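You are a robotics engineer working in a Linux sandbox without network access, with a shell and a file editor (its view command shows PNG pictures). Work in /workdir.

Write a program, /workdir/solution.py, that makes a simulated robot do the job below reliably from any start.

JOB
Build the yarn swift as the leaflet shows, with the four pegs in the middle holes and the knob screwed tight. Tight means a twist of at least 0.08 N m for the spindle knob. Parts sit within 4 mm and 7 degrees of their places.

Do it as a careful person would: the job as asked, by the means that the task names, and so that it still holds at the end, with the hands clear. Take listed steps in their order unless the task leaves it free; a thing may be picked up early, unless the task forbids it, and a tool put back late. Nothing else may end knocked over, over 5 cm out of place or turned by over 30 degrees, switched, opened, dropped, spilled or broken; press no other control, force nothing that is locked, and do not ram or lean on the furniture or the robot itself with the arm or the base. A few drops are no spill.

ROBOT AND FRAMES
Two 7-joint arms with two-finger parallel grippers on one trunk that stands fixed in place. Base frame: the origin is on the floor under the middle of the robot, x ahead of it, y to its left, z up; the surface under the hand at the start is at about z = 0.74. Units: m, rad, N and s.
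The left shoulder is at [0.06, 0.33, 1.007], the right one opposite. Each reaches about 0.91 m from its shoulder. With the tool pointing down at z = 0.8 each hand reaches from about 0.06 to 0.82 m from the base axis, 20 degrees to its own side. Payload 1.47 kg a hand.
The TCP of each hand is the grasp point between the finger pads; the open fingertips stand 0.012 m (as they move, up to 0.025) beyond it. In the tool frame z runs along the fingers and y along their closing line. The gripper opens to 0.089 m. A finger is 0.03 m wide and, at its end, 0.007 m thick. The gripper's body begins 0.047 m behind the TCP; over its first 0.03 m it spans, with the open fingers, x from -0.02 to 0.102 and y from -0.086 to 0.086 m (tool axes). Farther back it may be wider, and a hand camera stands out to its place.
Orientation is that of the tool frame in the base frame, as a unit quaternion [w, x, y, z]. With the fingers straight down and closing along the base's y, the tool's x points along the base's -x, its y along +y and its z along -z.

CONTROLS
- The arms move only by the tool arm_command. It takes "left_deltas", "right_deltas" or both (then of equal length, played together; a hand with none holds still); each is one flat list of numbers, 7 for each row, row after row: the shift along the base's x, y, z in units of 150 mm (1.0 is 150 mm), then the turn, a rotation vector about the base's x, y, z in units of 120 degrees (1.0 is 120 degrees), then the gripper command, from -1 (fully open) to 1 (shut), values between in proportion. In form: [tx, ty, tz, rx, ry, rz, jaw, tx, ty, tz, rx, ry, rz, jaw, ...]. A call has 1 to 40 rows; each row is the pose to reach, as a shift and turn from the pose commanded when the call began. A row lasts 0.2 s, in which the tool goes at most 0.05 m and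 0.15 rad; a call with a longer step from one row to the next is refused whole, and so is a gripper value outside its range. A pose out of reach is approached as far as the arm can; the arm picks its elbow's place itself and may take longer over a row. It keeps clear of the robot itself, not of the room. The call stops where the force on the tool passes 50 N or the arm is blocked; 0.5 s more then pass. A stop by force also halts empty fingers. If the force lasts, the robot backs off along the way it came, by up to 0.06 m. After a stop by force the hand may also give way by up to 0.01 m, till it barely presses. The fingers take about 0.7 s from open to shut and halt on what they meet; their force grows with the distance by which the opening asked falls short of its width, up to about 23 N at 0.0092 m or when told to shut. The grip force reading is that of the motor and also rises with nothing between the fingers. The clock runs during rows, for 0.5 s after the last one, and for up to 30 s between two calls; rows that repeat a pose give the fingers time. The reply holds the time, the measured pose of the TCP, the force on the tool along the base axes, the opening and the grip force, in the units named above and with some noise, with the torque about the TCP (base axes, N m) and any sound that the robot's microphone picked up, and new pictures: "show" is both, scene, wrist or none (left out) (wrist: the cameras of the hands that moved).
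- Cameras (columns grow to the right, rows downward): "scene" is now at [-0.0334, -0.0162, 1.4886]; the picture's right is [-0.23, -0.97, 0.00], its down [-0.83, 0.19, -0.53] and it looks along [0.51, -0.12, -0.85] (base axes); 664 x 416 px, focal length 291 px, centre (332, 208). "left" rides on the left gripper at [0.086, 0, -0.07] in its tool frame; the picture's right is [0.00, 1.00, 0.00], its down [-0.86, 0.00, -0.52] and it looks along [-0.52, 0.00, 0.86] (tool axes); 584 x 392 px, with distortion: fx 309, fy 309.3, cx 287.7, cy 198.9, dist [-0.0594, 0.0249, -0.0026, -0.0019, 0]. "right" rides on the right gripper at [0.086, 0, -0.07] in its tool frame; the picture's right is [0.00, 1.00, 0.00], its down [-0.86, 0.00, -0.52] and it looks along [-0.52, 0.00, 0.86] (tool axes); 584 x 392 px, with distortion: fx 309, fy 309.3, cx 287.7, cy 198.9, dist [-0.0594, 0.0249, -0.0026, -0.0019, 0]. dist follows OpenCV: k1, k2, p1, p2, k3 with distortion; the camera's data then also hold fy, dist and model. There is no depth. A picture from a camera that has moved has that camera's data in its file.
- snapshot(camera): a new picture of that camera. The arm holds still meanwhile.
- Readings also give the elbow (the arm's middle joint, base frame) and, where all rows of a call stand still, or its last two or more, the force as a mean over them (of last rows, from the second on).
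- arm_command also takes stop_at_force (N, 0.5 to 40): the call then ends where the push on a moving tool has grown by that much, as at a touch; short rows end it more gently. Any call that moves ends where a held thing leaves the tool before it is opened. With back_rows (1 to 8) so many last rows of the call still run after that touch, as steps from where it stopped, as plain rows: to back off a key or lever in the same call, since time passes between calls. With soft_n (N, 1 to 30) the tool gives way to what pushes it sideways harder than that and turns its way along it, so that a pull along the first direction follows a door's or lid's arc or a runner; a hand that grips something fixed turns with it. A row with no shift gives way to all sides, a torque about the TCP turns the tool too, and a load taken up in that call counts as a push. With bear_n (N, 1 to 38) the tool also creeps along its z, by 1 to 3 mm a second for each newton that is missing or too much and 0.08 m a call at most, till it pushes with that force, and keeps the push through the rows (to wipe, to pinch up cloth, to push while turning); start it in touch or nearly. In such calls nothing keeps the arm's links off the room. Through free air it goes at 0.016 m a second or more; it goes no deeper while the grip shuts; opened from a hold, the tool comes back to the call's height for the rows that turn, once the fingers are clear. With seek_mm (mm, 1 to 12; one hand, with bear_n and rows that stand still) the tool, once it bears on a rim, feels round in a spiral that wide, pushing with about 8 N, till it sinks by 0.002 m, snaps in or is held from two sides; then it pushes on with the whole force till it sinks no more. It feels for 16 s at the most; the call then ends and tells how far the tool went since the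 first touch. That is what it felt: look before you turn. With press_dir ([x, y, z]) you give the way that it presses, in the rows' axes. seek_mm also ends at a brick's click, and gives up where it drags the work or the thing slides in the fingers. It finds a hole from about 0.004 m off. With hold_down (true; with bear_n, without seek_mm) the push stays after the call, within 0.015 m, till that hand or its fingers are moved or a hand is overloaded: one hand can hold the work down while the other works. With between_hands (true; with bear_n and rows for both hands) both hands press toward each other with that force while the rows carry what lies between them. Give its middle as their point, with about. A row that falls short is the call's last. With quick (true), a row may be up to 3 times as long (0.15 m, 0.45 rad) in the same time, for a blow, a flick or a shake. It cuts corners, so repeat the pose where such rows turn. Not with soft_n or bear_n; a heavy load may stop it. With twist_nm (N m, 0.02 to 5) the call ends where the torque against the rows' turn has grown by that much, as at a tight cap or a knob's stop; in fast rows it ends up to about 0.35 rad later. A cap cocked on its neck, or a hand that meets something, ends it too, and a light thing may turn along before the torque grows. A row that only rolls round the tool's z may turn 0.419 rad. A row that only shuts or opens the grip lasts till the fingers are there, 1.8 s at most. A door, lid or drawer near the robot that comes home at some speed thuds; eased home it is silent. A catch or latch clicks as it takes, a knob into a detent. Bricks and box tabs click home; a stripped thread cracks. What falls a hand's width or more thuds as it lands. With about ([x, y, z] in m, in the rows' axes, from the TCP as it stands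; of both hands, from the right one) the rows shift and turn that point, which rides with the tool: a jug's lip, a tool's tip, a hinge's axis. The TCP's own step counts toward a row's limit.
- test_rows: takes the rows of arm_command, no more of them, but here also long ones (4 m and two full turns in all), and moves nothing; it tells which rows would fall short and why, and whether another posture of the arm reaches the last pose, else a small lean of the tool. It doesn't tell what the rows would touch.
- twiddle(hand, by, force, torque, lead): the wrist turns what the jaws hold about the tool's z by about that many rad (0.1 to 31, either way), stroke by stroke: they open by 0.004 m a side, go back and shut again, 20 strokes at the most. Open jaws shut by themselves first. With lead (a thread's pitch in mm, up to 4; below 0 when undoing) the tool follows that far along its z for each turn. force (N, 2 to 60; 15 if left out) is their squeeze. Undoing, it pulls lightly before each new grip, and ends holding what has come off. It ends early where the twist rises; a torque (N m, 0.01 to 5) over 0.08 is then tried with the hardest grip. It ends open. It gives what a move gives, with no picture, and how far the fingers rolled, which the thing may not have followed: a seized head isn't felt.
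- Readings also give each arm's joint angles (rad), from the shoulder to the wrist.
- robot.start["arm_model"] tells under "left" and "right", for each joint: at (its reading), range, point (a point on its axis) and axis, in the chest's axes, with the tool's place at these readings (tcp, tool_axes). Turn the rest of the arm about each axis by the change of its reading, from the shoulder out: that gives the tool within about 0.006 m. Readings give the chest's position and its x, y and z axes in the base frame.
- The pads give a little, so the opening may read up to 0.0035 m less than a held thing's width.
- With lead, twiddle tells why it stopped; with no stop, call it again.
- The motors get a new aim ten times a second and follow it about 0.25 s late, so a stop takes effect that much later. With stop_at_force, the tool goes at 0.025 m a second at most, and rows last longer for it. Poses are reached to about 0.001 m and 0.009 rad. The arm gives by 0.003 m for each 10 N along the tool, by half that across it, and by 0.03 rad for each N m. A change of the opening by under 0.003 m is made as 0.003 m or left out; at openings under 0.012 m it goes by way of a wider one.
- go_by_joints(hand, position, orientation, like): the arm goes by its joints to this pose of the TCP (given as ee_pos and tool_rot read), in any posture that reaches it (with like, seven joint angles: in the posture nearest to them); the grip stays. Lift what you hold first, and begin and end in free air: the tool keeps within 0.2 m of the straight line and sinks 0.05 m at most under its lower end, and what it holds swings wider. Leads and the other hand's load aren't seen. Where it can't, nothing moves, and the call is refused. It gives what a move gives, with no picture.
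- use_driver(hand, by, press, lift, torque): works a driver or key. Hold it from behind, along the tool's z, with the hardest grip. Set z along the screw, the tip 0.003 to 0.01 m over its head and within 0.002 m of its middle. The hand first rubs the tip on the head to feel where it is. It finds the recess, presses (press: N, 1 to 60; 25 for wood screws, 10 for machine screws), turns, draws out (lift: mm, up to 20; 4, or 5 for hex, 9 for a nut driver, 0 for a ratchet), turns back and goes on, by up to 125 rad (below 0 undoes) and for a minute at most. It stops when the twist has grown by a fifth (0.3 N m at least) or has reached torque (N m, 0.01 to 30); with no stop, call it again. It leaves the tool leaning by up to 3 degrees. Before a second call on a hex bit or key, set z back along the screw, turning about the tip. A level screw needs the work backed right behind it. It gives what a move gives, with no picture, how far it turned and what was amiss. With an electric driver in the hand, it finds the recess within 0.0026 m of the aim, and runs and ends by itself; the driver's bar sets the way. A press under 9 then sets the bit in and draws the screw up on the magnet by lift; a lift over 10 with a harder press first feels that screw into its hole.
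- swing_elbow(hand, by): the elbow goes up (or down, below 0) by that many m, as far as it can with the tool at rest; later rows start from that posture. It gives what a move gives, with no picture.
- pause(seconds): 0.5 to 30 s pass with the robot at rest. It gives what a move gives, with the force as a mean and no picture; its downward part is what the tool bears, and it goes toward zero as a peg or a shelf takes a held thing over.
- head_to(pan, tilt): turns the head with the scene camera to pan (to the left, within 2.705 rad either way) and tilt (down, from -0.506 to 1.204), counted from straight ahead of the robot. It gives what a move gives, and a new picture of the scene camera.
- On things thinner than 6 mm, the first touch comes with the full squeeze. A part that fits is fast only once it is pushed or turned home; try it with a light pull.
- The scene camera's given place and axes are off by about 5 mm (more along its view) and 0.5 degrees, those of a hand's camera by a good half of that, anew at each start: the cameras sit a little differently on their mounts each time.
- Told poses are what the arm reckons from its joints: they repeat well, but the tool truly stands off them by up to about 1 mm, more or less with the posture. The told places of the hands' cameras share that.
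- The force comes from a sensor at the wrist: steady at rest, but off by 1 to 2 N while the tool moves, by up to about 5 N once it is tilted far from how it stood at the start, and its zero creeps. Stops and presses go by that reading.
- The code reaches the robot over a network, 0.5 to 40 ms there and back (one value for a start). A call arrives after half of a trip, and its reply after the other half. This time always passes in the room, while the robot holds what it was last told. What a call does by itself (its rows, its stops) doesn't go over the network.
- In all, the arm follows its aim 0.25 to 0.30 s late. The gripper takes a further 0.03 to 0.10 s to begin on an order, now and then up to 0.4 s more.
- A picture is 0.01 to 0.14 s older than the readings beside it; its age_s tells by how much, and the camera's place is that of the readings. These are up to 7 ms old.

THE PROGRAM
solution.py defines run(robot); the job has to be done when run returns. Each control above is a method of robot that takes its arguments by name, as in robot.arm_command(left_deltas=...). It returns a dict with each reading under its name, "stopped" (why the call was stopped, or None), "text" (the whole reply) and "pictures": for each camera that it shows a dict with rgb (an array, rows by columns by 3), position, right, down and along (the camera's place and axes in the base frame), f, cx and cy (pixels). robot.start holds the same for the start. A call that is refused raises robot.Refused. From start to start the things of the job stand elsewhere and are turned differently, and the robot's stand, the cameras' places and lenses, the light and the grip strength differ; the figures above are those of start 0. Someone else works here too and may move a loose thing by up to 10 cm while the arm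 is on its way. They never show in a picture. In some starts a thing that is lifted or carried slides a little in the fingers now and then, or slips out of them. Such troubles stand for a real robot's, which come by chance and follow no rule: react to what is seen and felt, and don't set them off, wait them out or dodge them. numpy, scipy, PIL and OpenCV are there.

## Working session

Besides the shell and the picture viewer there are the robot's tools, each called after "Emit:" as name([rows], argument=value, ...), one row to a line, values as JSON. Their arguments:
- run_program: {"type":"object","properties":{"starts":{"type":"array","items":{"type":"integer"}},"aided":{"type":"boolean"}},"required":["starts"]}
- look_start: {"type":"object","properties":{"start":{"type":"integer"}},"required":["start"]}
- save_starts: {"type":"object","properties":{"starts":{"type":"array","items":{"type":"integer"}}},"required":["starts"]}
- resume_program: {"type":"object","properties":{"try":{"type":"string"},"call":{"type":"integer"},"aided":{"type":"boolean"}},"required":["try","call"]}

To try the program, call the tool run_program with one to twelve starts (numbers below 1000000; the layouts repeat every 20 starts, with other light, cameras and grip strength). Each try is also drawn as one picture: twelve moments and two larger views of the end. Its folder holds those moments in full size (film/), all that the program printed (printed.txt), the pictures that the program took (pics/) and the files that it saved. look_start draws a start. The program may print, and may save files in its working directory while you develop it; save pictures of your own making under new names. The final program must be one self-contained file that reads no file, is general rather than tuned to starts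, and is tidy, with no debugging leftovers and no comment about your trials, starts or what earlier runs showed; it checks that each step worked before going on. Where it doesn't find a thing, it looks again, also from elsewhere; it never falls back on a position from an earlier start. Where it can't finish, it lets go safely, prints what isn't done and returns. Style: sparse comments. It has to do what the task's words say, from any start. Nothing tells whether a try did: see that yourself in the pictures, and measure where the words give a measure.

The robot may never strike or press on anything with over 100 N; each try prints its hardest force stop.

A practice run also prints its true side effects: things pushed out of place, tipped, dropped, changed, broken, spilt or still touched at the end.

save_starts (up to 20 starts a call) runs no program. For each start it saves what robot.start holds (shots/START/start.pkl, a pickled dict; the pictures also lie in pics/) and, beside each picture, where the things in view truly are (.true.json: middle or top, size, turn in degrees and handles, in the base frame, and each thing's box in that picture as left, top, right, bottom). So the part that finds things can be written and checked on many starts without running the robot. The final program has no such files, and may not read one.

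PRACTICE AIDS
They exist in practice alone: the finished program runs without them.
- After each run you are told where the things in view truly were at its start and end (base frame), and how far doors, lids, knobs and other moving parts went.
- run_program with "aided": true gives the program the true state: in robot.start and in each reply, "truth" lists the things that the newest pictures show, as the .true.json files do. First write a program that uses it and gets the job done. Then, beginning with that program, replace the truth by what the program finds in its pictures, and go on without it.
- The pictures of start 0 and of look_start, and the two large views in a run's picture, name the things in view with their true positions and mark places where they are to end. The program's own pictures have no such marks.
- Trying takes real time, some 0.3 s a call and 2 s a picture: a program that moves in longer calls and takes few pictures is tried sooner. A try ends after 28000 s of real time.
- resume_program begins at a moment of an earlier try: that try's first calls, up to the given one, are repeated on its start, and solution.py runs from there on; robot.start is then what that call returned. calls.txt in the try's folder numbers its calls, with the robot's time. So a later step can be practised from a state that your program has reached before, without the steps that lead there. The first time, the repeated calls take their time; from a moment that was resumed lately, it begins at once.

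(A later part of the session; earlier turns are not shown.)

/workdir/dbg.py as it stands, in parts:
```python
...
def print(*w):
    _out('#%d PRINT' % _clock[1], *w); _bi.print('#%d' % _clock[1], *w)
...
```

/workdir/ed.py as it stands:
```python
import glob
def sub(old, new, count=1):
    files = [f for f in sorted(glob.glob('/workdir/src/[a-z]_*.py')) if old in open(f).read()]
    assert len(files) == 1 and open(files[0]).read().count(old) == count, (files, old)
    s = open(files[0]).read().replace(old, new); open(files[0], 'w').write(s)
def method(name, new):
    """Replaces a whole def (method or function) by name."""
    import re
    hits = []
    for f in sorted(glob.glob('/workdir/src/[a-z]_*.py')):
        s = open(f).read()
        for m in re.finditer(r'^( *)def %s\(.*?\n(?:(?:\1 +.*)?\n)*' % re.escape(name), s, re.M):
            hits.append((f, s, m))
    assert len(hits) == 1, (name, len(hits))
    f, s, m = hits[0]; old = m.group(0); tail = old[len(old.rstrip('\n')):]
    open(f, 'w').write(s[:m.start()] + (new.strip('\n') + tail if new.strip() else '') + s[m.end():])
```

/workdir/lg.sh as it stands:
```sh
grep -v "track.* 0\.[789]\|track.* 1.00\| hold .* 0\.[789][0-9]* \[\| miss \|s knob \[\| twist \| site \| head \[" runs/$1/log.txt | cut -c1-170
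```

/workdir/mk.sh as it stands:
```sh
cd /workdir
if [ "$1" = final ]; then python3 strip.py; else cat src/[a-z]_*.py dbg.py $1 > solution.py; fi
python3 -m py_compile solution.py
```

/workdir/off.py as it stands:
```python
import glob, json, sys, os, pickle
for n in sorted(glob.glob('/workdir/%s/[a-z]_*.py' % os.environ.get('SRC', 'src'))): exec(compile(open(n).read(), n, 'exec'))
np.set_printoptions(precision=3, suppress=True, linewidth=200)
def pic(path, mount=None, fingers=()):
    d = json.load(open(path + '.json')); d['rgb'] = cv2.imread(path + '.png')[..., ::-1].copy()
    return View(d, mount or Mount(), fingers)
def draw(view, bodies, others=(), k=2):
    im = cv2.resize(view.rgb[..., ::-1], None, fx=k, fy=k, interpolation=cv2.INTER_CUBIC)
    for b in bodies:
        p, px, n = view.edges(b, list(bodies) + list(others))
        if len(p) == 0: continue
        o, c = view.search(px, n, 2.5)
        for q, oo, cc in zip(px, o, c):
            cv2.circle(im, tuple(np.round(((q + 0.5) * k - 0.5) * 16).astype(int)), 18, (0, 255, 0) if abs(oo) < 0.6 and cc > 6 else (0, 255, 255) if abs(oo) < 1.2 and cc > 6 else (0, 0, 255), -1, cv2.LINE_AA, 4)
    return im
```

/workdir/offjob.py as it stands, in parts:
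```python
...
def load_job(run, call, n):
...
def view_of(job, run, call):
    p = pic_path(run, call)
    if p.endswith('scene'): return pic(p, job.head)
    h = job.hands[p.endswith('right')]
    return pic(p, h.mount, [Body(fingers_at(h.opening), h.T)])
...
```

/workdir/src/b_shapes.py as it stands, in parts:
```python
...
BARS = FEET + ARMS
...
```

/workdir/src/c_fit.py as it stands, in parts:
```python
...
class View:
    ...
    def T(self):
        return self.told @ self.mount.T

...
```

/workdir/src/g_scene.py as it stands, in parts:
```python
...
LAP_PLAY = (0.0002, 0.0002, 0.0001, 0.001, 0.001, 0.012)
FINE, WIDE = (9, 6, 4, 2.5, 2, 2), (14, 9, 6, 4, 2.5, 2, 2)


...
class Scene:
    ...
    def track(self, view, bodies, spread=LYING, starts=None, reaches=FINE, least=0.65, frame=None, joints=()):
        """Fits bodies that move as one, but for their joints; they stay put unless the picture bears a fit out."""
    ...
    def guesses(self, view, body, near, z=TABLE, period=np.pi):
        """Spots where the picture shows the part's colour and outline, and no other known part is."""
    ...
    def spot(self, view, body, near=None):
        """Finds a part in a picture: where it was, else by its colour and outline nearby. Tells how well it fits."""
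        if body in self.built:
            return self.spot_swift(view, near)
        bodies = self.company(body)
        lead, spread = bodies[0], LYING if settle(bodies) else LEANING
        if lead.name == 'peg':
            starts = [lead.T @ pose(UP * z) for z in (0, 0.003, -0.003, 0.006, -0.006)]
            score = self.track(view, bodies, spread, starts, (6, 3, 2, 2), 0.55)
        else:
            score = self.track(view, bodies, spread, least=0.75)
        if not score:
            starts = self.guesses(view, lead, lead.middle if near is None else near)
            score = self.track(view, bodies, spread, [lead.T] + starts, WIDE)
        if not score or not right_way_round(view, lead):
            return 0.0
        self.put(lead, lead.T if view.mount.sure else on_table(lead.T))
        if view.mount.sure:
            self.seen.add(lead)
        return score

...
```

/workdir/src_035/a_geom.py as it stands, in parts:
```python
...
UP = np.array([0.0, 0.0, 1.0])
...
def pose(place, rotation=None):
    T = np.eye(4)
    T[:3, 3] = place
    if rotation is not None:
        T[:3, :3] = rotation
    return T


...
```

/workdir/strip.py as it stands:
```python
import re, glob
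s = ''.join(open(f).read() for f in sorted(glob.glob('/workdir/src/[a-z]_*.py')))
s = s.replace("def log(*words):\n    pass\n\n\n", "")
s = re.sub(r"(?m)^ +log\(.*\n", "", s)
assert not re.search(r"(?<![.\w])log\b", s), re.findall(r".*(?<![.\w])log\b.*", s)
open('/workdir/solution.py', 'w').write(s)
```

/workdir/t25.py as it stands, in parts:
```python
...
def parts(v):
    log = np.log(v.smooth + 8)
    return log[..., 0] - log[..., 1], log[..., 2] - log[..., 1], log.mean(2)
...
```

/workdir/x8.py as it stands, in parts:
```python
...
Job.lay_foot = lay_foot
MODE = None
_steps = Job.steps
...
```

Emit:
run_program(starts=[0,1,2,3,4,5,7,9,13,17])

```text
start 0: the program ran to its end; ended at 409 s after 213 calls; force stops 0; side effects: none; picture: runs/037_start0/film.png
truly, at the start (base frame, m): spindle foot middle [0.343, -0.015, 0.772], turned -15.0 degrees; cross foot middle [0.438, -0.274, 0.749], turned 23.0 degrees; spacer ring middle [0.284, -0.358, 0.75], turned -82.0 degrees; swift arm middle [0.4, 0.077, 0.748], turned 3.0 degrees; swift arm middle [0.407, 0.173, 0.748], turned 3.0 degrees; yarn peg middle [0.467, -0.385, 0.792], turned -81.0 degrees; yarn peg middle [0.476, -0.441, 0.792], turned -81.0 degrees; yarn peg middle [0.523, -0.377, 0.792], turned -81.0 degrees; yarn peg middle [0.532, -0.432, 0.792], turned -81.0 degrees; spindle knob middle [0.353, -0.403, 0.751], turned 127.0 degrees; leaflet middle [0.686, -0.146, 0.873], turned -88.0 degrees; pen blank middle [0.373, -0.527, 0.762], turned -90.0 degrees; pen blank middle [0.373, -0.583, 0.762], turned -90.0 degrees; pen rest middle [0.404, -0.555, 0.75], turned -90.0 degrees; peg holder middle [0.499, -0.409, 0.751], turned -81.0 degrees; end knob middle [0.304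, -0.695, 0.747], turned -90.0 degrees
truly, at the end (base frame, m): spindle foot middle [0.33, -0.087, 0.772], turned 40.0 degrees; cross foot middle [0.33, -0.087, 0.749], turned -50.0 degrees; spacer ring middle [0.33, -0.087, 0.768], turned 18.0 degrees; swift arm middle [0.33, -0.087, 0.786], turned 40.0 degrees; swift arm middle [0.33, -0.087, 0.786], turned -50.0 degrees; yarn peg middle [0.467, -0.385, 0.792], turned -81.0 degrees; yarn peg middle [0.476, -0.441, 0.792], turned -81.0 degrees; yarn peg middle [0.523, -0.377, 0.792], turned -81.0 degrees; yarn peg middle [0.532, -0.432, 0.792], turned -81.0 degrees; spindle knob middle [0.353, -0.403, 0.751], turned 127.0 degrees; pen blank middle [0.373, -0.527, 0.762], turned -90.0 degrees; pen blank middle [0.373, -0.583, 0.762], turned -90.0 degrees; pen rest middle [0.404, -0.555, 0.75], turned -90.0 degrees; peg holder middle [0.499, -0.409, 0.751], turned -81.0 degrees; end knob middle [0.304, -0.695, 0.747], turned -90.0 degrees; pen block middle [0.434, -0.725, 0.759], turned -90.0 degrees
#213 The yarn swift is built.

start 1: the program ran to its end; ended at 422 s after 226 calls; force stops 0; side effects: none; picture: runs/037_start1/film.png
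truly, at the start (base frame, m): 
truly, at the end (base frame, m): spindle foot middle [0.48, -0.021, 0.772], turned -40.0 degrees; cross foot middle [0.48, -0.021, 0.749], turned 50.0 degrees; spacer ring middle [0.481, -0.021, 0.768], turned 83.0 degrees; swift arm middle [0.48, -0.021, 0.786], turned -39.0 degrees; swift arm middle [0.48, -0.021, 0.786], turned -129.0 degrees; yarn peg middle [0.591, -0.185, 0.792], turned -89.0 degrees; yarn peg middle [0.593, -0.241, 0.792], turned -89.0 degrees; yarn peg middle [0.647, -0.184, 0.792], turned -89.0 degrees; yarn peg middle [0.649, -0.24, 0.792], turned -89.0 degrees; spindle knob middle [0.398, -0.224, 0.751], turned -39.0 degrees; pen blank middle [0.523, -0.383, 0.762], turned -90.0 degrees; pen block middle [0.584, -0.525, 0.759], turned -90.0 degrees; pen blank middle [0.523, -0.327, 0.762], turned -90.0 degrees; pen rest middle [0.554, -0.355, 0.75], turned -90.0 degrees
#226 The yarn swift is built.

start 2: the program ran to its end; ended at 398 s after 122 calls; force stops 0; side effects: none; picture: runs/037_start2/film.png
truly, at the start (base frame, m): spindle foot middle [0.592, 0.22, 0.772], turned 144.0 degrees; cross foot middle [0.496, -0.085, 0.749], turned -6.0 degrees; spacer ring middle [0.546, -0.171, 0.75], turned 118.0 degrees; swift arm middle [0.409, 0.148, 0.748], turned 102.0 degrees; swift arm middle [0.565, 0.365, 0.748], turned -4.0 degrees; yarn peg middle [0.645, -0.118, 0.792], turned -91.0 degrees; yarn peg middle [0.644, -0.174, 0.792], turned -91.0 degrees; yarn peg middle [0.701, -0.119, 0.792], turned -91.0 degrees; yarn peg middle [0.7, -0.175, 0.792], turned -91.0 degrees; spindle knob middle [0.424, -0.214, 0.751], turned 85.0 degrees; pen blank middle [0.523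, -0.327, 0.762], turned -90.0 degrees; pen rest middle [0.554, -0.355, 0.75], turned -90.0 degrees; pen blank middle [0.523, -0.383, 0.762], turned -90.0 degrees; peg holder middle [0.672, -0.147, 0.751], turned -91.0 degrees; end knob middle [0.454, -0.495, 0.747], turned -90.0 degrees
truly, at the end (base frame, m): spindle foot middle [0.592, 0.22, 0.772], turned 144.0 degrees; cross foot middle [0.496, -0.085, 0.749], turned -6.0 degrees; spacer ring middle [0.546, -0.171, 0.75], turned 118.0 degrees; swift arm middle [0.547, 0.204, 0.748], turned 144.0 degrees; swift arm middle [0.565, 0.365, 0.748], turned -4.0 degrees; yarn peg middle [0.645, -0.118, 0.792], turned -91.0 degrees; yarn peg middle [0.644, -0.174, 0.792], turned -91.0 degrees; yarn peg middle [0.701, -0.119, 0.792], turned -91.0 degrees; yarn peg middle [0.7, -0.175, 0.792], turned -91.0 degrees; spindle knob middle [0.424, -0.214, 0.751], turned 85.0 degrees; pen blank middle [0.523, -0.383, 0.762], turned -90.0 degrees; pen block middle [0.584, -0.525, 0.759], turned -90.0 degrees; pen blank middle [0.523, -0.327, 0.762], turned -90.0 degrees; pen rest middle [0.554, -0.355, 0.75], turned -90.0 degrees
#61 lay the spindle foot: the spindle foot is not where it was
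#70 lay the spindle foot: the spindle foot is not where it was
#79 lay the spindle foot: the spindle foot is not where it was
#88 lay the spindle foot: the spindle foot is not where it was
#97 lay the spindle foot: the spindle foot is not where it was
#112 lay the spindle foot: the spindle foot is not where it was
#121 lay the spindle foot: the spindle foot is not where it was
#122 Not done: find the spindle foot; lay the spindle foot; put the cross foot on; put the ring on; put the lower arm on; put the upper arm on

start 3: the program ran to its end; ended at 415 s after 223 calls; force stops 0; side effects: none; picture: runs/037_start3/film.png
truly, at the start (base frame, m): 
truly, at the end (base frame, m): spindle foot middle [0.44, -0.029, 0.772], turned 130.0 degrees; cross foot middle [0.441, -0.029, 0.749], turned 40.0 degrees; spacer ring middle [0.441, -0.029, 0.768], turned 177.0 degrees; swift arm middle [0.441, -0.029, 0.786], turned -50.0 degrees; swift arm middle [0.441, -0.029, 0.786], turned -140.0 degrees; yarn peg middle [0.482, -0.284, 0.792], turned -77.0 degrees; yarn peg middle [0.494, -0.339, 0.792], turned -77.0 degrees; yarn peg middle [0.536, -0.272, 0.792], turned -77.0 degrees; yarn peg middle [0.549, -0.327, 0.792], turned -77.0 degrees; spindle knob middle [0.398, -0.286, 0.751], turned -147.0 degrees; pen blank middle [0.423, -0.483, 0.762], turned -90.0 degrees; end knob middle [0.354, -0.595, 0.747], turned -90.0 degrees; pen blank middle [0.423, -0.427, 0.762], turned -90.0 degrees; pen rest middle [0.454, -0.455, 0.75], turned -90.0 degrees; end knob middle [0.354, -0.655, 0.747], turned -90.0 degrees; pen block middle [0.484, -0.625, 0.759], turned -90.0 degrees
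#100 lay the spindle foot: the spindle foot slipped out of the fingers
#223 The yarn swift is built.

start 4: the program ran to its end; ended at 364 s after 200 calls; force stops 0; side effects: none; picture: runs/037_start4/film.png
truly, at the start (base frame, m): 
truly, at the end (base frame, m): spindle foot middle [0.38, 0.029, 0.772], turned 30.0 degrees; cross foot middle [0.38, 0.029, 0.749], turned -60.0 degrees; spacer ring middle [0.38, 0.03, 0.768], turned 67.0 degrees; swift arm middle [0.38, 0.029, 0.786], turned 30.0 degrees; swift arm middle [0.381, 0.029, 0.786], turned -60.0 degrees; yarn peg middle [0.447, -0.343, 0.792], turned -69.0 degrees; yarn peg middle [0.467, -0.395, 0.792], turned -69.0 degrees; yarn peg middle [0.5, -0.323, 0.792], turned -69.0 degrees; yarn peg middle [0.519, -0.375, 0.792], turned -69.0 degrees; spindle knob middle [0.378, -0.319, 0.751], turned 47.0 degrees; pen blank middle [0.423, -0.477, 0.762], turned -90.0 degrees; pen blank middle [0.423, -0.533, 0.762], turned -90.0 degrees; pen rest middle [0.454, -0.505, 0.75], turned -90.0 degrees; end knob middle [0.354, -0.645, 0.747], turned -90.0 degrees; peg holder middle [0.483, -0.359, 0.751], turned -69.0 degrees; end knob middle [0.354, -0.705, 0.747], turned -90.0 degrees
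#200 The yarn swift is built.

start 5: the program ran to its end; ended at 409 s after 225 calls; force stops 0; side effects: none; picture: runs/037_start5/film.png
truly, at the start (base frame, m): spindle foot middle [0.432, 0.005, 0.772], turned 162.0 degrees; cross foot middle [0.432, -0.136, 0.749], turned -5.0 degrees; spacer ring middle [0.475, -0.295, 0.75], turned -103.0 degrees; swift arm middle [0.49, 0.139, 0.748], turned 6.0 degrees; swift arm middle [0.501, 0.27, 0.748], turned 7.0 degrees; yarn peg middle [0.56, -0.284, 0.792], turned -79.0 degrees; yarn peg middle [0.571, -0.339, 0.792], turned -79.0 degrees; yarn peg middle [0.615, -0.274, 0.792], turned -79.0 degrees; yarn peg middle [0.626, -0.329, 0.792], turned -79.0 degrees; spindle knob middle [0.342, -0.377, 0.751], turned 57.0 degrees; leaflet middle [0.777, -0.006, 0.873], turned -90.0 degrees; pen blank middle [0.473, -0.427, 0.762], turned -90.0 degrees; peg holder middle [0.593, -0.307, 0.751], turned -79.0 degrees; pen blank middle [0.473, -0.483, 0.762], turned -90.0 degrees; pen rest middle [0.504, -0.455, 0.75], turned -90.0 degrees
truly, at the end (base frame, m): spindle foot middle [0.451, -0.021, 0.772], turned -120.0 degrees; cross foot middle [0.451, -0.022, 0.749], turned 150.0 degrees; spacer ring middle [0.451, -0.022, 0.768], turned -163.0 degrees; swift arm middle [0.451, -0.021, 0.786], turned 60.0 degrees; swift arm middle [0.451, -0.022, 0.786], turned -30.0 degrees; yarn peg middle [0.56, -0.284, 0.792], turned -79.0 degrees; yarn peg middle [0.571, -0.339, 0.792], turned -79.0 degrees; yarn peg middle [0.615, -0.274, 0.792], turned -79.0 degrees; yarn peg middle [0.626, -0.329, 0.792], turned -79.0 degrees; spindle knob middle [0.342, -0.377, 0.751], turned 57.0 degrees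; end knob middle [0.404, -0.595, 0.747], turned -90.0 degrees; pen blank middle [0.473, -0.483, 0.762], turned -90.0 degrees; pen blank middle [0.473, -0.427, 0.762], turned -90.0 degrees; end knob middle [0.404, -0.655, 0.747], turned -90.0 degrees; pen rest middle [0.504, -0.455, 0.75], turned -90.0 degrees; pen block middle [0.534, -0.625, 0.759], turned -90.0 degrees
#125 put the cross foot on: the cross foot slipped out of the fingers
#225 The yarn swift is built.

start 7: the program ran to its end; ended at 387 s after 209 calls; force stops 0; side effects: none; picture: runs/037_start7/film.png
truly, at the start (base frame, m): 
truly, at the end (base frame, m): spindle foot middle [0.393, 0.071, 0.772], turned 30.0 degrees; cross foot middle [0.393, 0.072, 0.749], turned -60.0 degrees; spacer ring middle [0.393, 0.072, 0.768], turned 70.0 degrees; swift arm middle [0.392, 0.071, 0.786], turned 30.0 degrees; swift arm middle [0.393, 0.071, 0.786], turned -60.0 degrees; yarn peg middle [0.487, -0.205, 0.792], turned -92.0 degrees; yarn peg middle [0.485, -0.261, 0.792], turned -92.0 degrees; yarn peg middle [0.543, -0.208, 0.792], turned -92.0 degrees; yarn peg middle [0.541, -0.264, 0.792], turned -92.0 degrees; spindle knob middle [0.382, -0.237, 0.751], turned -139.0 degrees; end knob middle [0.354, -0.545, 0.747], turned -90.0 degrees; pen blank middle [0.423, -0.433, 0.762], turned -90.0 degrees; end knob middle [0.354, -0.605, 0.747], turned -90.0 degrees; pen blank middle [0.423, -0.377, 0.762], turned -90.0 degrees; pen rest middle [0.454, -0.405, 0.75], turned -90.0 degrees; pen block middle [0.484, -0.575, 0.759], turned -90.0 degrees
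#209 The yarn swift is built.

start 9: the program ran to its end; ended at 372 s after 206 calls; force stops 0; side effects: none; picture: runs/037_start9/film.png
truly, at the start (base frame, m): spindle foot middle [0.335, 0.051, 0.772], turned 2.0 degrees; cross foot middle [0.355, -0.236, 0.749], turned 32.0 degrees; spacer ring middle [0.519, -0.353, 0.75], turned -159.0 degrees; swift arm middle [0.373, 0.145, 0.748], turned 5.0 degrees; swift arm middle [0.397, 0.226, 0.748], turned 6.0 degrees; yarn peg middle [0.495, -0.216, 0.792], turned -90.0 degrees; yarn peg middle [0.496, -0.272, 0.792], turned -90.0 degrees; yarn peg middle [0.551, -0.215, 0.792], turned -90.0 degrees; yarn peg middle [0.552, -0.271, 0.792], turned -90.0 degrees; spindle knob middle [0.255, -0.362, 0.751], turned 26.0 degrees; leaflet middle [0.691, -0.001, 0.873], turned -88.0 degrees; peg holder middle [0.523, -0.244, 0.751], turned -90.0 degrees; pen blank middle [0.373, -0.427, 0.762], turned -90.0 degrees; pen rest middle [0.404, -0.455, 0.75], turned -90.0 degrees; pen blank middle [0.373, -0.483, 0.762], turned -90.0 degrees
truly, at the end (base frame, m): spindle foot middle [0.342, -0.01, 0.772], turned -40.0 degrees; cross foot middle [0.342, -0.01, 0.749], turned 50.0 degrees; spacer ring middle [0.342, -0.01, 0.768], turned -49.0 degrees; swift arm middle [0.342, -0.01, 0.786], turned -40.0 degrees; swift arm middle [0.341, -0.01, 0.786], turned 50.0 degrees; yarn peg middle [0.495, -0.216, 0.792], turned -90.0 degrees; yarn peg middle [0.496, -0.272, 0.792], turned -90.0 degrees; yarn peg middle [0.551, -0.215, 0.792], turned -90.0 degrees; yarn peg middle [0.552, -0.271, 0.792], turned -90.0 degrees; spindle knob middle [0.255, -0.362, 0.751], turned 26.0 degrees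; pen blank middle [0.373, -0.483, 0.762], turned -90.0 degrees; pen blank middle [0.373, -0.427, 0.762], turned -90.0 degrees; pen rest middle [0.404, -0.455, 0.75], turned -90.0 degrees; end knob middle [0.304, -0.595, 0.747], turned -90.0 degrees; end knob middle [0.304, -0.655, 0.747], turned -90.0 degrees; pen block middle [0.434, -0.625, 0.759], turned -90.0 degrees
#206 The yarn swift is built.

start 13: the program ran to its end; ended at 413 s after 231 calls; force stops 0; side effects: none; picture: runs/037_start13/film.png
truly, at the start (base frame, m): 
truly, at the end (base frame, m): spindle foot middle [0.331, 0.131, 0.772], turned 60.0 degrees; cross foot middle [0.331, 0.131, 0.749], turned 150.0 degrees; spacer ring middle [0.331, 0.131, 0.768], turned -143.0 degrees; swift arm middle [0.331, 0.131, 0.786], turned -120.0 degrees; swift arm middle [0.331, 0.131, 0.786], turned 150.0 degrees; yarn peg middle [0.481, -0.156, 0.792], turned -89.0 degrees; yarn peg middle [0.482, -0.212, 0.792], turned -89.0 degrees; yarn peg middle [0.537, -0.155, 0.792], turned -89.0 degrees; yarn peg middle [0.538, -0.211, 0.792], turned -89.0 degrees; spindle knob middle [0.329, -0.235, 0.751], turned -180.0 degrees; end knob middle [0.304, -0.495, 0.747], turned -90.0 degrees; end knob middle [0.304, -0.555, 0.747], turned -90.0 degrees; pen blank middle [0.373, -0.383, 0.762], turned -90.0 degrees; pen block middle [0.434, -0.525, 0.759], turned -90.0 degrees; pen blank middle [0.373, -0.327, 0.762], turned -90.0 degrees; pen rest middle [0.404, -0.355, 0.75], turned -90.0 degrees
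#231 The yarn swift is built.

start 17: the program ran to its end; ended at 378 s after 197 calls; force stops 0; side effects: none; picture: runs/037_start17/film.png
truly, at the start (base frame, m): 
truly, at the end (base frame, m): spindle foot middle [0.509, -0.129, 0.772], turned -129.0 degrees; cross foot middle [0.509, -0.129, 0.749], turned -39.0 degrees; spacer ring middle [0.509, -0.129, 0.768], turned 89.0 degrees; swift arm middle [0.51, -0.129, 0.786], turned -129.0 degrees; swift arm middle [0.51, -0.129, 0.786], turned -39.0 degrees; yarn peg middle [0.76, -0.342, 0.792], turned -110.0 degrees; yarn peg middle [0.741, -0.394, 0.792], turned -110.0 degrees; yarn peg middle [0.812, -0.361, 0.792], turned -110.0 degrees; yarn peg middle [0.793, -0.414, 0.792], turned -110.0 degrees; spindle knob middle [0.588, -0.385, 0.751], turned 151.0 degrees; pen blank middle [0.573, -0.527, 0.762], turned -90.0 degrees; pen blank middle [0.573, -0.583, 0.762], turned -90.0 degrees; pen rest middle [0.604, -0.555, 0.75], turned -90.0 degrees
#197 The yarn swift is built.
```

```bash
cd /workdir; for s in 0 1 3 4 5 7 9 13 17; do echo "== $s"; grep -h "TUMBLE\|CROWD\|make way\|PRINT\|step turn\|Traceback\|!!" runs/037_start$s/log.txt | cut -c1-150; done; echo; sh lg.sh 037_start2 | sed -n '/CROWD/,$p' | head -60
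```

```text
== 0
TUMBLE cross foot 2
#56 129s step turn the cross foot over
#213 PRINT The yarn swift is built.
== 1
TUMBLE cross foot 2
#57 122s step turn the cross foot over
#226 PRINT The yarn swift is built.
== 3
TUMBLE cross foot 1
#55 117s step turn the cross foot over
   !! 100 arm_command ['stopped in row 7 (left hand): the held thing left the tool; the commanded pose is now the measured one']
#100 PRINT lay the spindle foot: the spindle foot slipped out of the fingers
#223 PRINT The yarn swift is built.
== 4
TUMBLE spindle foot 1
#55 120s step turn the spindle foot over
#200 PRINT The yarn swift is built.
== 5
TUMBLE cross foot 2
#55 123s step turn the cross foot over
   !! 125 arm_command ['stopped in row 7 (left hand): the held thing left the tool; the commanded pose is now the measured one']
#125 PRINT put the cross foot on: the cross foot slipped out of the fingers
#225 PRINT The yarn swift is built.
== 7
TUMBLE cross foot 1
#55 118s step turn the cross foot over
#209 PRINT The yarn swift is built.
== 9
TUMBLE spindle foot 1
#60 125s step turn the spindle foot over
#206 PRINT The yarn swift is built.
== 13
TUMBLE upper arm 1
#57 116s step turn the upper arm over
#231 PRINT The yarn swift is built.
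== 17
CROWD lower arm spindle foot 0.012556276195651618
CROWDED gap 12.950791096766 -0.0813947065277154
#56 107s make way spindle foot [ 0.6  -0.06  0.74]
#197 PRINT The yarn swift is built.

CROWD lower arm spindle foot 0.005317265285462069
#25 59s plan lower arm 0.18 left [0.4  0.19 0.77] 1.78 0.001
   [45] track spindle foot 0.68 [587.1 215.4 740.4] 143.8
   [46] track spindle foot 0.68 [587.1 215.4 740.4] 143.8
CROWDED gap 0.1628793039782639 0.005867695153448544
#58 104s step lay the spindle foot
#58 104s make way spindle foot [0.63 0.24 0.74]
   [49] track spindle foot 0.55 [587.9 215.7 740. ] 143.6
   [50] track spindle foot 0.55 [587.9 215.7 740. ] 143.6
#61 PRINT lay the spindle foot: the spindle foot is not where it was
#61 137s step let go
#61 137s step find the spindle foot
#63 141s sought 1 1.5 [601.51 209.72 768.91] [-0.03  0.08  1.  ]
#65 146s sought 2 1.706 [590.36 219.47 739.39] [ 0. -0.  1.]
#65 146s step map the free space
#67 152s step lay the spindle foot
#67 152s make way spindle foot [0.63 0.24 0.74]
   [55] track spindle foot 0.55 [589.1 217.3 739.7] -38.0
   [56] track spindle foot 0.57 [587.6 215.2 739.6] -36.5
#70 PRINT lay the spindle foot: the spindle foot is not where it was
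#70 183s step let go
#70 183s step find the spindle foot
#72 186s sought 1 1.772 [591.39 219.14 741.94] [-0.01  0.    1.  ]
#74 191s sought 2 1.703 [590.56 219.58 739.65] [-0. -0.  1.]
#74 191s step map the free space
#76 196s step lay the spindle foot
#76 196s make way spindle foot [0.63 0.24 0.74]
   [61] track spindle foot 0.55 [589.2 217.3 740. ] -38.0
   [62] track spindle foot 0.58 [587.6 215.3 739.9] -36.3
#79 PRINT lay the spindle foot: the spindle foot is not where it was
#79 223s step let go
#79 223s step find the spindle foot
#81 227s sought 1 1.5 [600.99 210.42 766.54] [-0.03  0.08  1.  ]
#83 231s sought 2 1.705 [590.3  219.16 739.92] [0. 0. 1.]
#83 231s step map the free space
#85 237s step lay the spindle foot
#85 237s make way spindle foot [0.63 0.24 0.74]
   [67] track spindle foot 0.56 [589.1 217.5 739.8] -38.0
   [68] track spindle foot 0.55 [587.4 215.3 739.6] -36.4
#88 PRINT lay the spindle foot: the spindle foot is not where it was
#88 263s step let go
#88 263s step find the spindle foot
#90 266s sought 1 1.611 [589.9  221.09 734.9 ] [-0.03 -0.11  0.99]
#92 270s sought 2 1.695 [591.   219.32 740.39] [-0. -0.  1.]
#92 270s step map the free space
#94 277s step lay the spindle foot
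#94 277s make way spindle foot [0.63 0.24 0.74]
   [73] track spindle foot 0.58 [588.9 217.4 739.7] -38.1
   [74] track spindle foot 0.56 [587.5 215.4 739.5] -36.4
#97 PRINT lay the spindle foot: the spindle foot is not where it was
#97 302s step let go
#97 302s step find the spindle foot
#99 306s sought 1 1.502 [601.12 210.74 766.64] [-0.03  0.08  1.  ]
#101 310s sought 2 0.0 [601.12 210.74 766.64] [-0.03  0.08  1.  ]
#105 320s sought 1 1.467 [586.72 214.35 740.28] [0.06 0.08 1.  ]
#107 323s sought 2 1.605 [590.37 219.63 740.13] [-0. -0.  1.]
#107 323s step map the free space
#109 329s step lay the spindle foot
#109 329s make way spindle foot [0.63 0.24 0.74]
   [84] track spindle foot 0.55 [588.2 215.4 740.4] 143.7
```

```bash
cd /workdir && ls runs/037_start2/*.jpg | head -20; python3 - <<'EOF'
import cv2, numpy as np
ims = [cv2.imread('/workdir/runs/037_start2/t%03d.jpg' % k) for k in (45, 49)]
cv2.imwrite('/workdir/v/a.png', np.vstack(ims))
EOF
sed -n '/CROWD l/,/#61/p' runs/037_start2/log.txt | cut -c1-150 | tail -28
```

```text
runs/037_start2/t004.jpg
runs/037_start2/t005.jpg
runs/037_start2/t014.jpg
runs/037_start2/t045.jpg
runs/037_start2/t046.jpg
runs/037_start2/t049.jpg
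runs/037_start2/t050.jpg
runs/037_start2/t055.jpg
runs/037_start2/t056.jpg
runs/037_start2/t061.jpg
runs/037_start2/t062.jpg
runs/037_start2/t067.jpg
runs/037_start2/t068.jpg
runs/037_start2/t073.jpg
runs/037_start2/t074.jpg
runs/037_start2/t084.jpg
runs/037_start2/t085.jpg
runs/037_start2/t090.jpg
runs/037_start2/t091.jpg
#58 104s site [500.   0.] -0.0 ['knob'] 2 1.884 24.907
#58 104s site [490.  30.] 150.0 ['ring'] 2 2.03 25.256
#58 104s site [490.  30.] 150.0 ['knob'] 2 2.03 25.253
#58 104s site [500.  30.] 10.0 ['ring'] 2 2.045 25.305
#58 104s site [500.  30.] 170.0 ['ring'] 2 2.045 25.234
#58 104s site [500.  30.] 10.0 ['knob'] 2 2.045 25.302
#58 104s site [500.  30.] 170.0 ['knob'] 2 2.045 25.209
#58 104s site [480. -10.] 40.0 ['cross foot'] 2 2.204 25.185
#58 104s site [480. -10.] 130.0 ['cross foot'] 2 2.204 25.212
#58 104s site [500.  60.] 10.0 ['ring'] 2 2.232 25.827
#58 104s site [500.  60.] 10.0 ['knob'] 2 2.232 25.804
#58 104s site [480.  20.] 40.0 ['cross foot'] 2 2.333 25.58
#58 104s site [480.  20.] 130.0 ['cross foot'] 2 2.333 25.531
#58 104s site [500.   0.] -0.0 ['cross foot'] 2 2.384 25.417
#58 104s site [500.   0.] -0.0 ['lower arm'] 1 2.384 inf
#58 104s site [500.   0.] -0.0 ['upper arm'] 2 2.384 25.408
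#58 104s site [480.  50.] 140.0 ['lower arm'] 1 2.522 inf
#58 104s site [490.  30.] 150.0 ['upper arm'] 2 2.53 25.754
#58 104s site [500.  30.] 10.0 ['lower arm'] 1 2.545 inf
#58 104s site [500.  30.] 160.0 ['lower arm'] 1 2.545 inf
#58 104s site [500.  30.] 10.0 ['upper arm'] 2 2.545 25.801
#58 104s site [500.  30.] 170.0 ['upper arm'] 2 2.545 25.71
#58 104s site [490.  50.] 30.0 ['lower arm'] 1 2.595 inf
#58 104s site [500.   0.] -0.0 ['ring', 'knob'] 3 2.684 25.713
#58 104s make way spindle foot [0.63 0.24 0.74]
   [49] track spindle foot 0.55 [587.9 215.7 740. ] 143.6
   [50] track spindle foot 0.55 [587.9 215.7 740. ] 143.6
#61 PRINT lay the spindle foot: the spindle foot is not where it was
```

View /workdir/v/a.png

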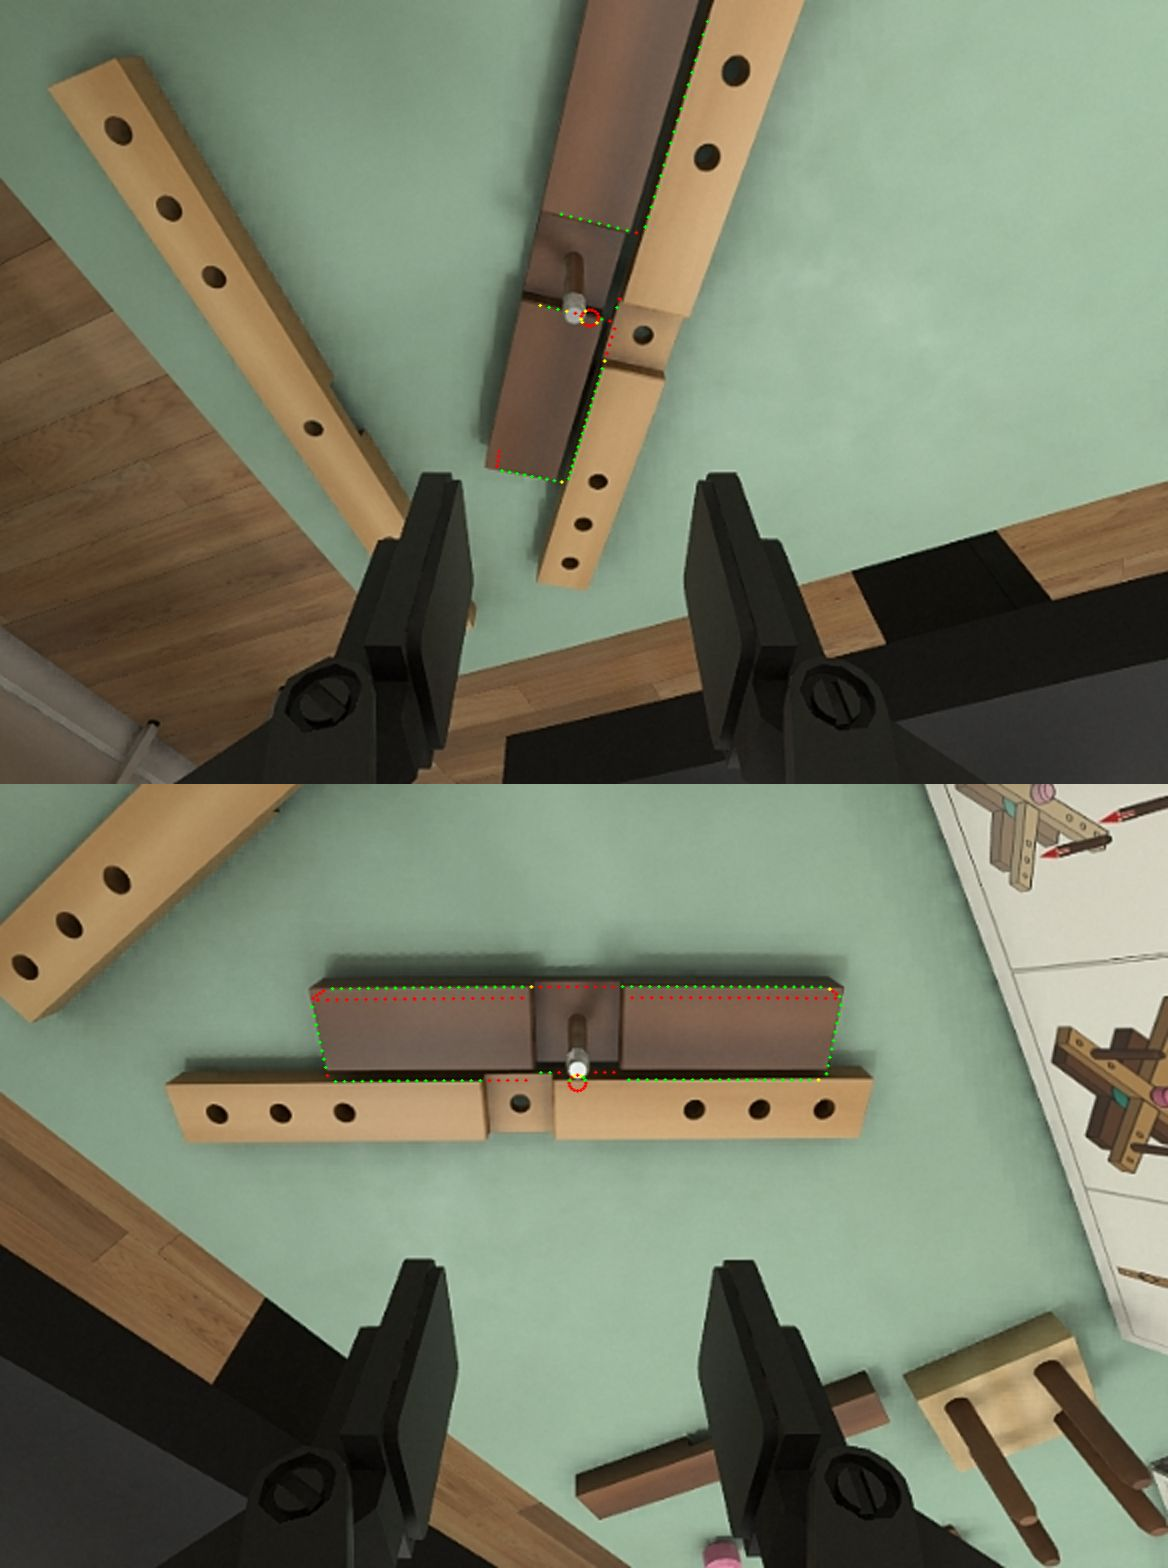

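```bash
cd /workdir && python3 - <<'EOF'
from ed import *
sub("""FINE, WIDE = (9, 6, 4, 2.5, 2, 2), (14, 9, 6, 4, 2.5, 2, 2)
""", """NARROW, FINE, WIDE = (3, 2.5, 2, 2), (9, 6, 4, 2.5, 2, 2), (14, 9, 6, 4, 2.5, 2, 2)
""")
sub("""        else:
            score = self.track(view, bodies, spread, least=0.75)
        if not score:
            starts = self.guesses(""", """        else:
            starts = [lead.T @ pose([0, y, 0]) for y in (0, 0.003, -0.003)]
            score = self.track(view, bodies, spread, least=0.75)
            if lead.name in BARS and score < 0.85:
                # the edge of a close neighbour may have drawn the fit aside
                score = self.track(view, bodies, spread, starts, NARROW, max(score + 0.05, 0.75)) or score
        if not score:
            starts = self.guesses(""")
EOF
cat > t35.py <<'EOF'
from offjob import *
run = '037_start2'
for c in (58, 60, 61, 69, 70, 78, 79):
    try:
        job = load_job(run, c, 2); v = view_of(job, run, c)
    except Exception as e: continue
    sc = job.scene; b = sc.parts['spindle foot']
    print(c, b.T[:3, 3] * 1000, sc.spot(v, b), b.T[:3, 3] * 1000)
EOF
python3 t35.py; sed -i 's/^MODE = None/MODE = 0/' x8.py; sh mk.sh x8.py
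```

```text
   track spindle foot+0 0.68 [587.095 215.447 740.342] 143.8
   track spindle foot+0 0.94 [590.109 219.948 740.356] 143.5
58 [587.127 215.445 740.39 ] 0.937783004871837 [590.109 219.948 740.356]
   track spindle foot+0 0.55 [587.927 215.73  740.033] 143.6
   track spindle foot+0 0.56 [587.93  215.73  740.038] 143.6
   track spindle foot+0 0.55 [587.943 215.731 740.045] 143.6
61 [587.127 215.445 740.   ] 0.0 [587.127 215.445 740.   ]
   track spindle foot+0 0.55 [589.056 217.324 739.689] -38.0
   track spindle foot+0 0.95 [590.504 219.24  739.407] -36.5
70 [590.36 219.47 740.  ] 0.9495822247625685 [590.504 219.24  739.407]
   track spindle foot+0 0.55 [589.181 217.322 739.976] -38.0
   track spindle foot+0 0.95 [590.667 219.214 739.666] -36.5
79 [590.56  219.578 740.   ] 0.9496753174196346 [590.667 219.214 739.666]
```

```bash
cd /workdir && python3 - <<'EOF'
from ed import *
sub("""        if lead.name == 'peg':
            starts = [lead.T @ pose(UP * z) for z in (0, 0.003, -0.003, 0.006, -0.006)]
            score = self.track(view, bodies, spread, starts, (6, 3, 2, 2), 0.55)
        else:
            starts = [lead.T @ pose([0, y, 0]) for y in (0, 0.003, -0.003)]
""", """        way = UP if lead.name == 'peg' else np.array([0, 1, 0])
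        starts = [lead.T @ pose(way * offset) for offset in (0, 0.003, -0.003, 0.006, -0.006)]
        if lead.name == 'peg':
            score = self.track(view, bodies, spread, starts, (6, 3, 2, 2), 0.55)
        else:
""")
EOF
python3 t35.py | grep -v track; sh mk.sh x8.py
```

```text
58 [587.127 215.445 740.39 ] 0.937783004871837 [590.109 219.948 740.356]
61 [587.127 215.445 740.   ] 0.9491592869363324 [590.756 219.472 739.648]
70 [590.36 219.47 740.  ] 0.9495822247625685 [590.504 219.24  739.407]
79 [590.56  219.578 740.   ] 0.9496753174196346 [590.667 219.214 739.666]
```

Emit:
run_program(starts=[2,6,10,11,12,14,15,16])

```text
start 2: the program ran to its end; ended at 374 s after 223 calls; force stops 0; side effects: none; picture: runs/038_start2/film.png
truly, at the start (base frame, m): spindle foot middle [0.592, 0.22, 0.772], turned 144.0 degrees; cross foot middle [0.496, -0.085, 0.749], turned -6.0 degrees; spacer ring middle [0.546, -0.171, 0.75], turned 118.0 degrees; swift arm middle [0.409, 0.148, 0.748], turned 102.0 degrees; swift arm middle [0.565, 0.365, 0.748], turned -4.0 degrees; yarn peg middle [0.645, -0.118, 0.792], turned -91.0 degrees; yarn peg middle [0.644, -0.174, 0.792], turned -91.0 degrees; yarn peg middle [0.701, -0.119, 0.792], turned -91.0 degrees; yarn peg middle [0.7, -0.175, 0.792], turned -91.0 degrees; spindle knob middle [0.424, -0.214, 0.751], turned 85.0 degrees; pen blank middle [0.523, -0.327, 0.762], turned -90.0 degrees; pen rest middle [0.554, -0.355, 0.75], turned -90.0 degrees; pen blank middle [0.523, -0.383, 0.762], turned -90.0 degrees; peg holder middle [0.672, -0.147, 0.751], turned -91.0 degrees; end knob middle [0.454, -0.495, 0.747], turned -90.0 degrees
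truly, at the end (base frame, m): spindle foot middle [0.46, -0.091, 0.772], turned 50.0 degrees; cross foot middle [0.46, -0.091, 0.749], turned -40.0 degrees; spacer ring middle [0.46, -0.09, 0.768], turned 95.0 degrees; swift arm middle [0.46, -0.091, 0.786], turned 50.0 degrees; swift arm middle [0.46, -0.091, 0.786], turned -40.0 degrees; yarn peg middle [0.645, -0.118, 0.792], turned -91.0 degrees; yarn peg middle [0.644, -0.174, 0.792], turned -91.0 degrees; yarn peg middle [0.701, -0.119, 0.792], turned -91.0 degrees; yarn peg middle [0.7, -0.175, 0.792], turned -91.0 degrees; spindle knob middle [0.424, -0.214, 0.751], turned 85.0 degrees; pen blank middle [0.523, -0.383, 0.762], turned -90.0 degrees; pen block middle [0.584, -0.525, 0.759], turned -90.0 degrees; pen blank middle [0.523, -0.327, 0.762], turned -90.0 degrees; pen rest middle [0.554, -0.355, 0.75], turned -90.0 degrees
#223 The yarn swift is built.

start 6: the program ran to its end; ended at 350 s after 187 calls; force stops 0; side effects: none; picture: runs/038_start6/film.png
truly, at the start (base frame, m): spindle foot middle [0.495, -0.059, 0.772], turned -179.0 degrees; cross foot middle [0.593, -0.264, 0.749], turned 11.0 degrees; spacer ring middle [0.414, -0.137, 0.75], turned 85.0 degrees; swift arm middle [0.554, 0.063, 0.748], turned -2.0 degrees; swift arm middle [0.545, 0.15, 0.748], turned -9.0 degrees; yarn peg middle [0.616, -0.35, 0.792], turned -91.0 degrees; yarn peg middle [0.615, -0.406, 0.792], turned -91.0 degrees; yarn peg middle [0.672, -0.35, 0.792], turned -91.0 degrees; yarn peg middle [0.671, -0.406, 0.792], turned -91.0 degrees; spindle knob middle [0.425, -0.294, 0.751], turned -60.0 degrees; pen blank middle [0.523, -0.527, 0.762], turned -90.0 degrees
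truly, at the end (base frame, m): spindle foot middle [0.51, -0.198, 0.772], turned -169.0 degrees; cross foot middle [0.51, -0.198, 0.749], turned 101.0 degrees; swift arm middle [0.51, -0.198, 0.786], turned -170.0 degrees; swift arm middle [0.51, -0.198, 0.786], turned -80.0 degrees; yarn peg middle [0.616, -0.35, 0.792], turned -91.0 degrees; yarn peg middle [0.615, -0.406, 0.792], turned -91.0 degrees; yarn peg middle [0.672, -0.35, 0.792], turned -91.0 degrees; yarn peg middle [0.671, -0.406, 0.792], turned -91.0 degrees; spindle knob middle [0.425, -0.294, 0.751], turned -60.0 degrees; pen blank middle [0.523, -0.527, 0.762], turned -90.0 degrees; pen blank middle [0.523, -0.583, 0.762], turned -90.0 degrees; pen rest middle [0.554, -0.555, 0.75], turned -90.0 degrees; end knob middle [0.454, -0.755, 0.747], turned -90.0 degrees
#187 The yarn swift is built.

start 10: the program ran to its end; ended at 251 s after 101 calls; force stops 0; side effects: none; picture: runs/038_start10/film.png
truly, at the start (base frame, m): 
truly, at the end (base frame, m): 
#57 put the cross foot on: no way to take the cross foot
#63 put the cross foot on: no way to take the cross foot
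#70 put the cross foot on: no way to take the cross foot
#76 put the cross foot on: no way to take the cross foot
#82 put the cross foot on: no way to take the cross foot
#88 put the cross foot on: no way to take the cross foot
#94 put the cross foot on: no way to take the cross foot
#101 put the cross foot on: no way to take the cross foot
#101 Not done: find the cross foot; put the cross foot on; put the ring on; put the lower arm on; put the upper arm on

start 11: the program ran to its end; ended at 478 s after 261 calls; force stops 0; side effects: none; picture: runs/038_start11/film.png
truly, at the start (base frame, m): 
truly, at the end (base frame, m): spindle foot middle [0.461, 0.001, 0.772], turned 39.0 degrees; cross foot middle [0.461, 0.001, 0.749], turned -51.0 degrees; spacer ring middle [0.461, 0.001, 0.768], turned -6.0 degrees; swift arm middle [0.461, 0.001, 0.786], turned 36.0 degrees; swift arm middle [0.46, 0.001, 0.786], turned -54.0 degrees; yarn peg middle [0.582, -0.216, 0.792], turned -110.0 degrees; yarn peg middle [0.562, -0.269, 0.792], turned -110.0 degrees; yarn peg middle [0.634, -0.236, 0.792], turned -110.0 degrees; yarn peg middle [0.615, -0.288, 0.792], turned -110.0 degrees; spindle knob middle [0.462, -0.228, 0.751], turned 147.0 degrees; end knob middle [0.404, -0.545, 0.747], turned -90.0 degrees; end knob middle [0.404, -0.605, 0.747], turned -90.0 degrees; pen blank middle [0.473, -0.433, 0.762], turned -90.0 degrees; pen blank middle [0.473, -0.377, 0.762], turned -90.0 degrees; pen rest middle [0.504, -0.405, 0.75], turned -90.0 degrees; pen block middle [0.534, -0.575, 0.759], turned -90.0 degrees
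#196 put the upper arm on: the upper arm slipped out of the fingers
#261 The yarn swift is built.

start 12: the program ran to its end; ended at 336 s after 187 calls; force stops 0; side effects: none; picture: runs/038_start12/film.png
truly, at the start (base frame, m): 
truly, at the end (base frame, m): spindle foot middle [0.488, -0.039, 0.772], turned 151.0 degrees; cross foot middle [0.488, -0.039, 0.749], turned -119.0 degrees; spacer ring middle [0.488, -0.04, 0.768], turned -104.0 degrees; swift arm middle [0.488, -0.039, 0.786], turned -29.0 degrees; swift arm middle [0.489, -0.039, 0.786], turned -119.0 degrees; yarn peg middle [0.627, -0.317, 0.792], turned -97.0 degrees; yarn peg middle [0.62, -0.372, 0.792], turned -97.0 degrees; yarn peg middle [0.682, -0.324, 0.792], turned -97.0 degrees; yarn peg middle [0.675, -0.379, 0.792], turned -97.0 degrees; spindle knob middle [0.483, -0.361, 0.751], turned -20.0 degrees; pen blank middle [0.523, -0.477, 0.762], turned -90.0 degrees; pen blank middle [0.523, -0.533, 0.762], turned -90.0 degrees; pen rest middle [0.554, -0.505, 0.75], turned -90.0 degrees; pen block middle [0.584, -0.675, 0.759], turned -90.0 degrees
#187 The yarn swift is built.

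start 14: the program ran to its end; ended at 255 s after 134 calls; force stops 0; side effects: none; picture: runs/038_start14/film.png
truly, at the start (base frame, m): 
truly, at the end (base frame, m): spindle foot middle [0.447, -0.043, 0.772], turned -92.0 degrees; cross foot middle [0.447, -0.043, 0.749], turned -2.0 degrees; spacer ring middle [0.447, -0.043, 0.768], turned 170.0 degrees; swift arm middle [0.447, -0.042, 0.786], turned -92.0 degrees; swift arm middle [0.447, -0.042, 0.786], turned 178.0 degrees; yarn peg middle [0.434, -0.296, 0.792], turned -71.0 degrees; yarn peg middle [0.452, -0.349, 0.792], turned -71.0 degrees; yarn peg middle [0.487, -0.277, 0.792], turned -71.0 degrees; yarn peg middle [0.505, -0.33, 0.792], turned -71.0 degrees; spindle knob middle [0.372, -0.276, 0.751], turned 173.0 degrees; pen blank middle [0.423, -0.483, 0.762], turned -90.0 degrees; end knob middle [0.354, -0.595, 0.747], turned -90.0 degrees; pen blank middle [0.423, -0.427, 0.762], turned -90.0 degrees; pen rest middle [0.454, -0.455, 0.75], turned -90.0 degrees; end knob middle [0.354, -0.655, 0.747], turned -90.0 degrees; pen block middle [0.484, -0.625, 0.759], turned -90.0 degrees
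#30 lay the spindle foot: the upper arm slipped out of the fingers
#134 The yarn swift is built.

start 15: the program ran to its end; ended at 246 s after 139 calls; force stops 0; side effects: none; picture: runs/038_start15/film.png
truly, at the start (base frame, m): 
truly, at the end (base frame, m): spindle foot middle [0.501, -0.049, 0.772], turned 0.0 degrees; cross foot middle [0.501, -0.049, 0.749], turned 90.0 degrees; spacer ring middle [0.502, -0.049, 0.768], turned 178.0 degrees; swift arm middle [0.501, -0.049, 0.786], turned 0.0 degrees; swift arm middle [0.501, -0.049, 0.786], turned -90.0 degrees; yarn peg middle [0.567, -0.231, 0.792], turned -87.0 degrees; yarn peg middle [0.571, -0.287, 0.792], turned -87.0 degrees; yarn peg middle [0.623, -0.228, 0.792], turned -87.0 degrees; yarn peg middle [0.626, -0.283, 0.792], turned -87.0 degrees; spindle knob middle [0.434, -0.27, 0.751], turned 166.0 degrees; pen blank middle [0.523, -0.433, 0.762], turned -90.0 degrees; pen blank middle [0.523, -0.377, 0.762], turned -90.0 degrees; pen rest middle [0.554, -0.405, 0.75], turned -90.0 degrees; pen block middle [0.584, -0.575, 0.759], turned -90.0 degrees
#31 lay the spindle foot: no crowding possible
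#139 The yarn swift is built.

start 16: the program ran to its end; ended at 302 s after 171 calls; force stops 0; side effects: none; picture: runs/038_start16/film.png
truly, at the start (base frame, m): 
truly, at the end (base frame, m): spindle foot middle [0.392, 0.059, 0.772], turned -29.0 degrees; cross foot middle [0.392, 0.059, 0.749], turned 61.0 degrees; spacer ring middle [0.392, 0.059, 0.768], turned -122.0 degrees; swift arm middle [0.392, 0.06, 0.786], turned -29.0 degrees; swift arm middle [0.391, 0.06, 0.786], turned -119.0 degrees; yarn peg middle [0.413, -0.231, 0.792], turned -102.0 degrees; yarn peg middle [0.401, -0.286, 0.792], turned -102.0 degrees; yarn peg middle [0.467, -0.243, 0.792], turned -102.0 degrees; yarn peg middle [0.456, -0.298, 0.792], turned -102.0 degrees; spindle knob middle [0.316, -0.25, 0.751], turned 138.0 degrees; end knob middle [0.354, -0.545, 0.747], turned -90.0 degrees; pen blank middle [0.423, -0.433, 0.762], turned -90.0 degrees; end knob middle [0.354, -0.605, 0.747], turned -90.0 degrees; pen blank middle [0.423, -0.377, 0.762], turned -90.0 degrees; pen rest middle [0.454, -0.405, 0.75], turned -90.0 degrees; pen block middle [0.484, -0.575, 0.759], turned -90.0 degrees
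#20 lay the spindle foot: no crowding possible
#129 put the upper arm on: the upper arm slipped out of the fingers
#171 The yarn swift is built.
```

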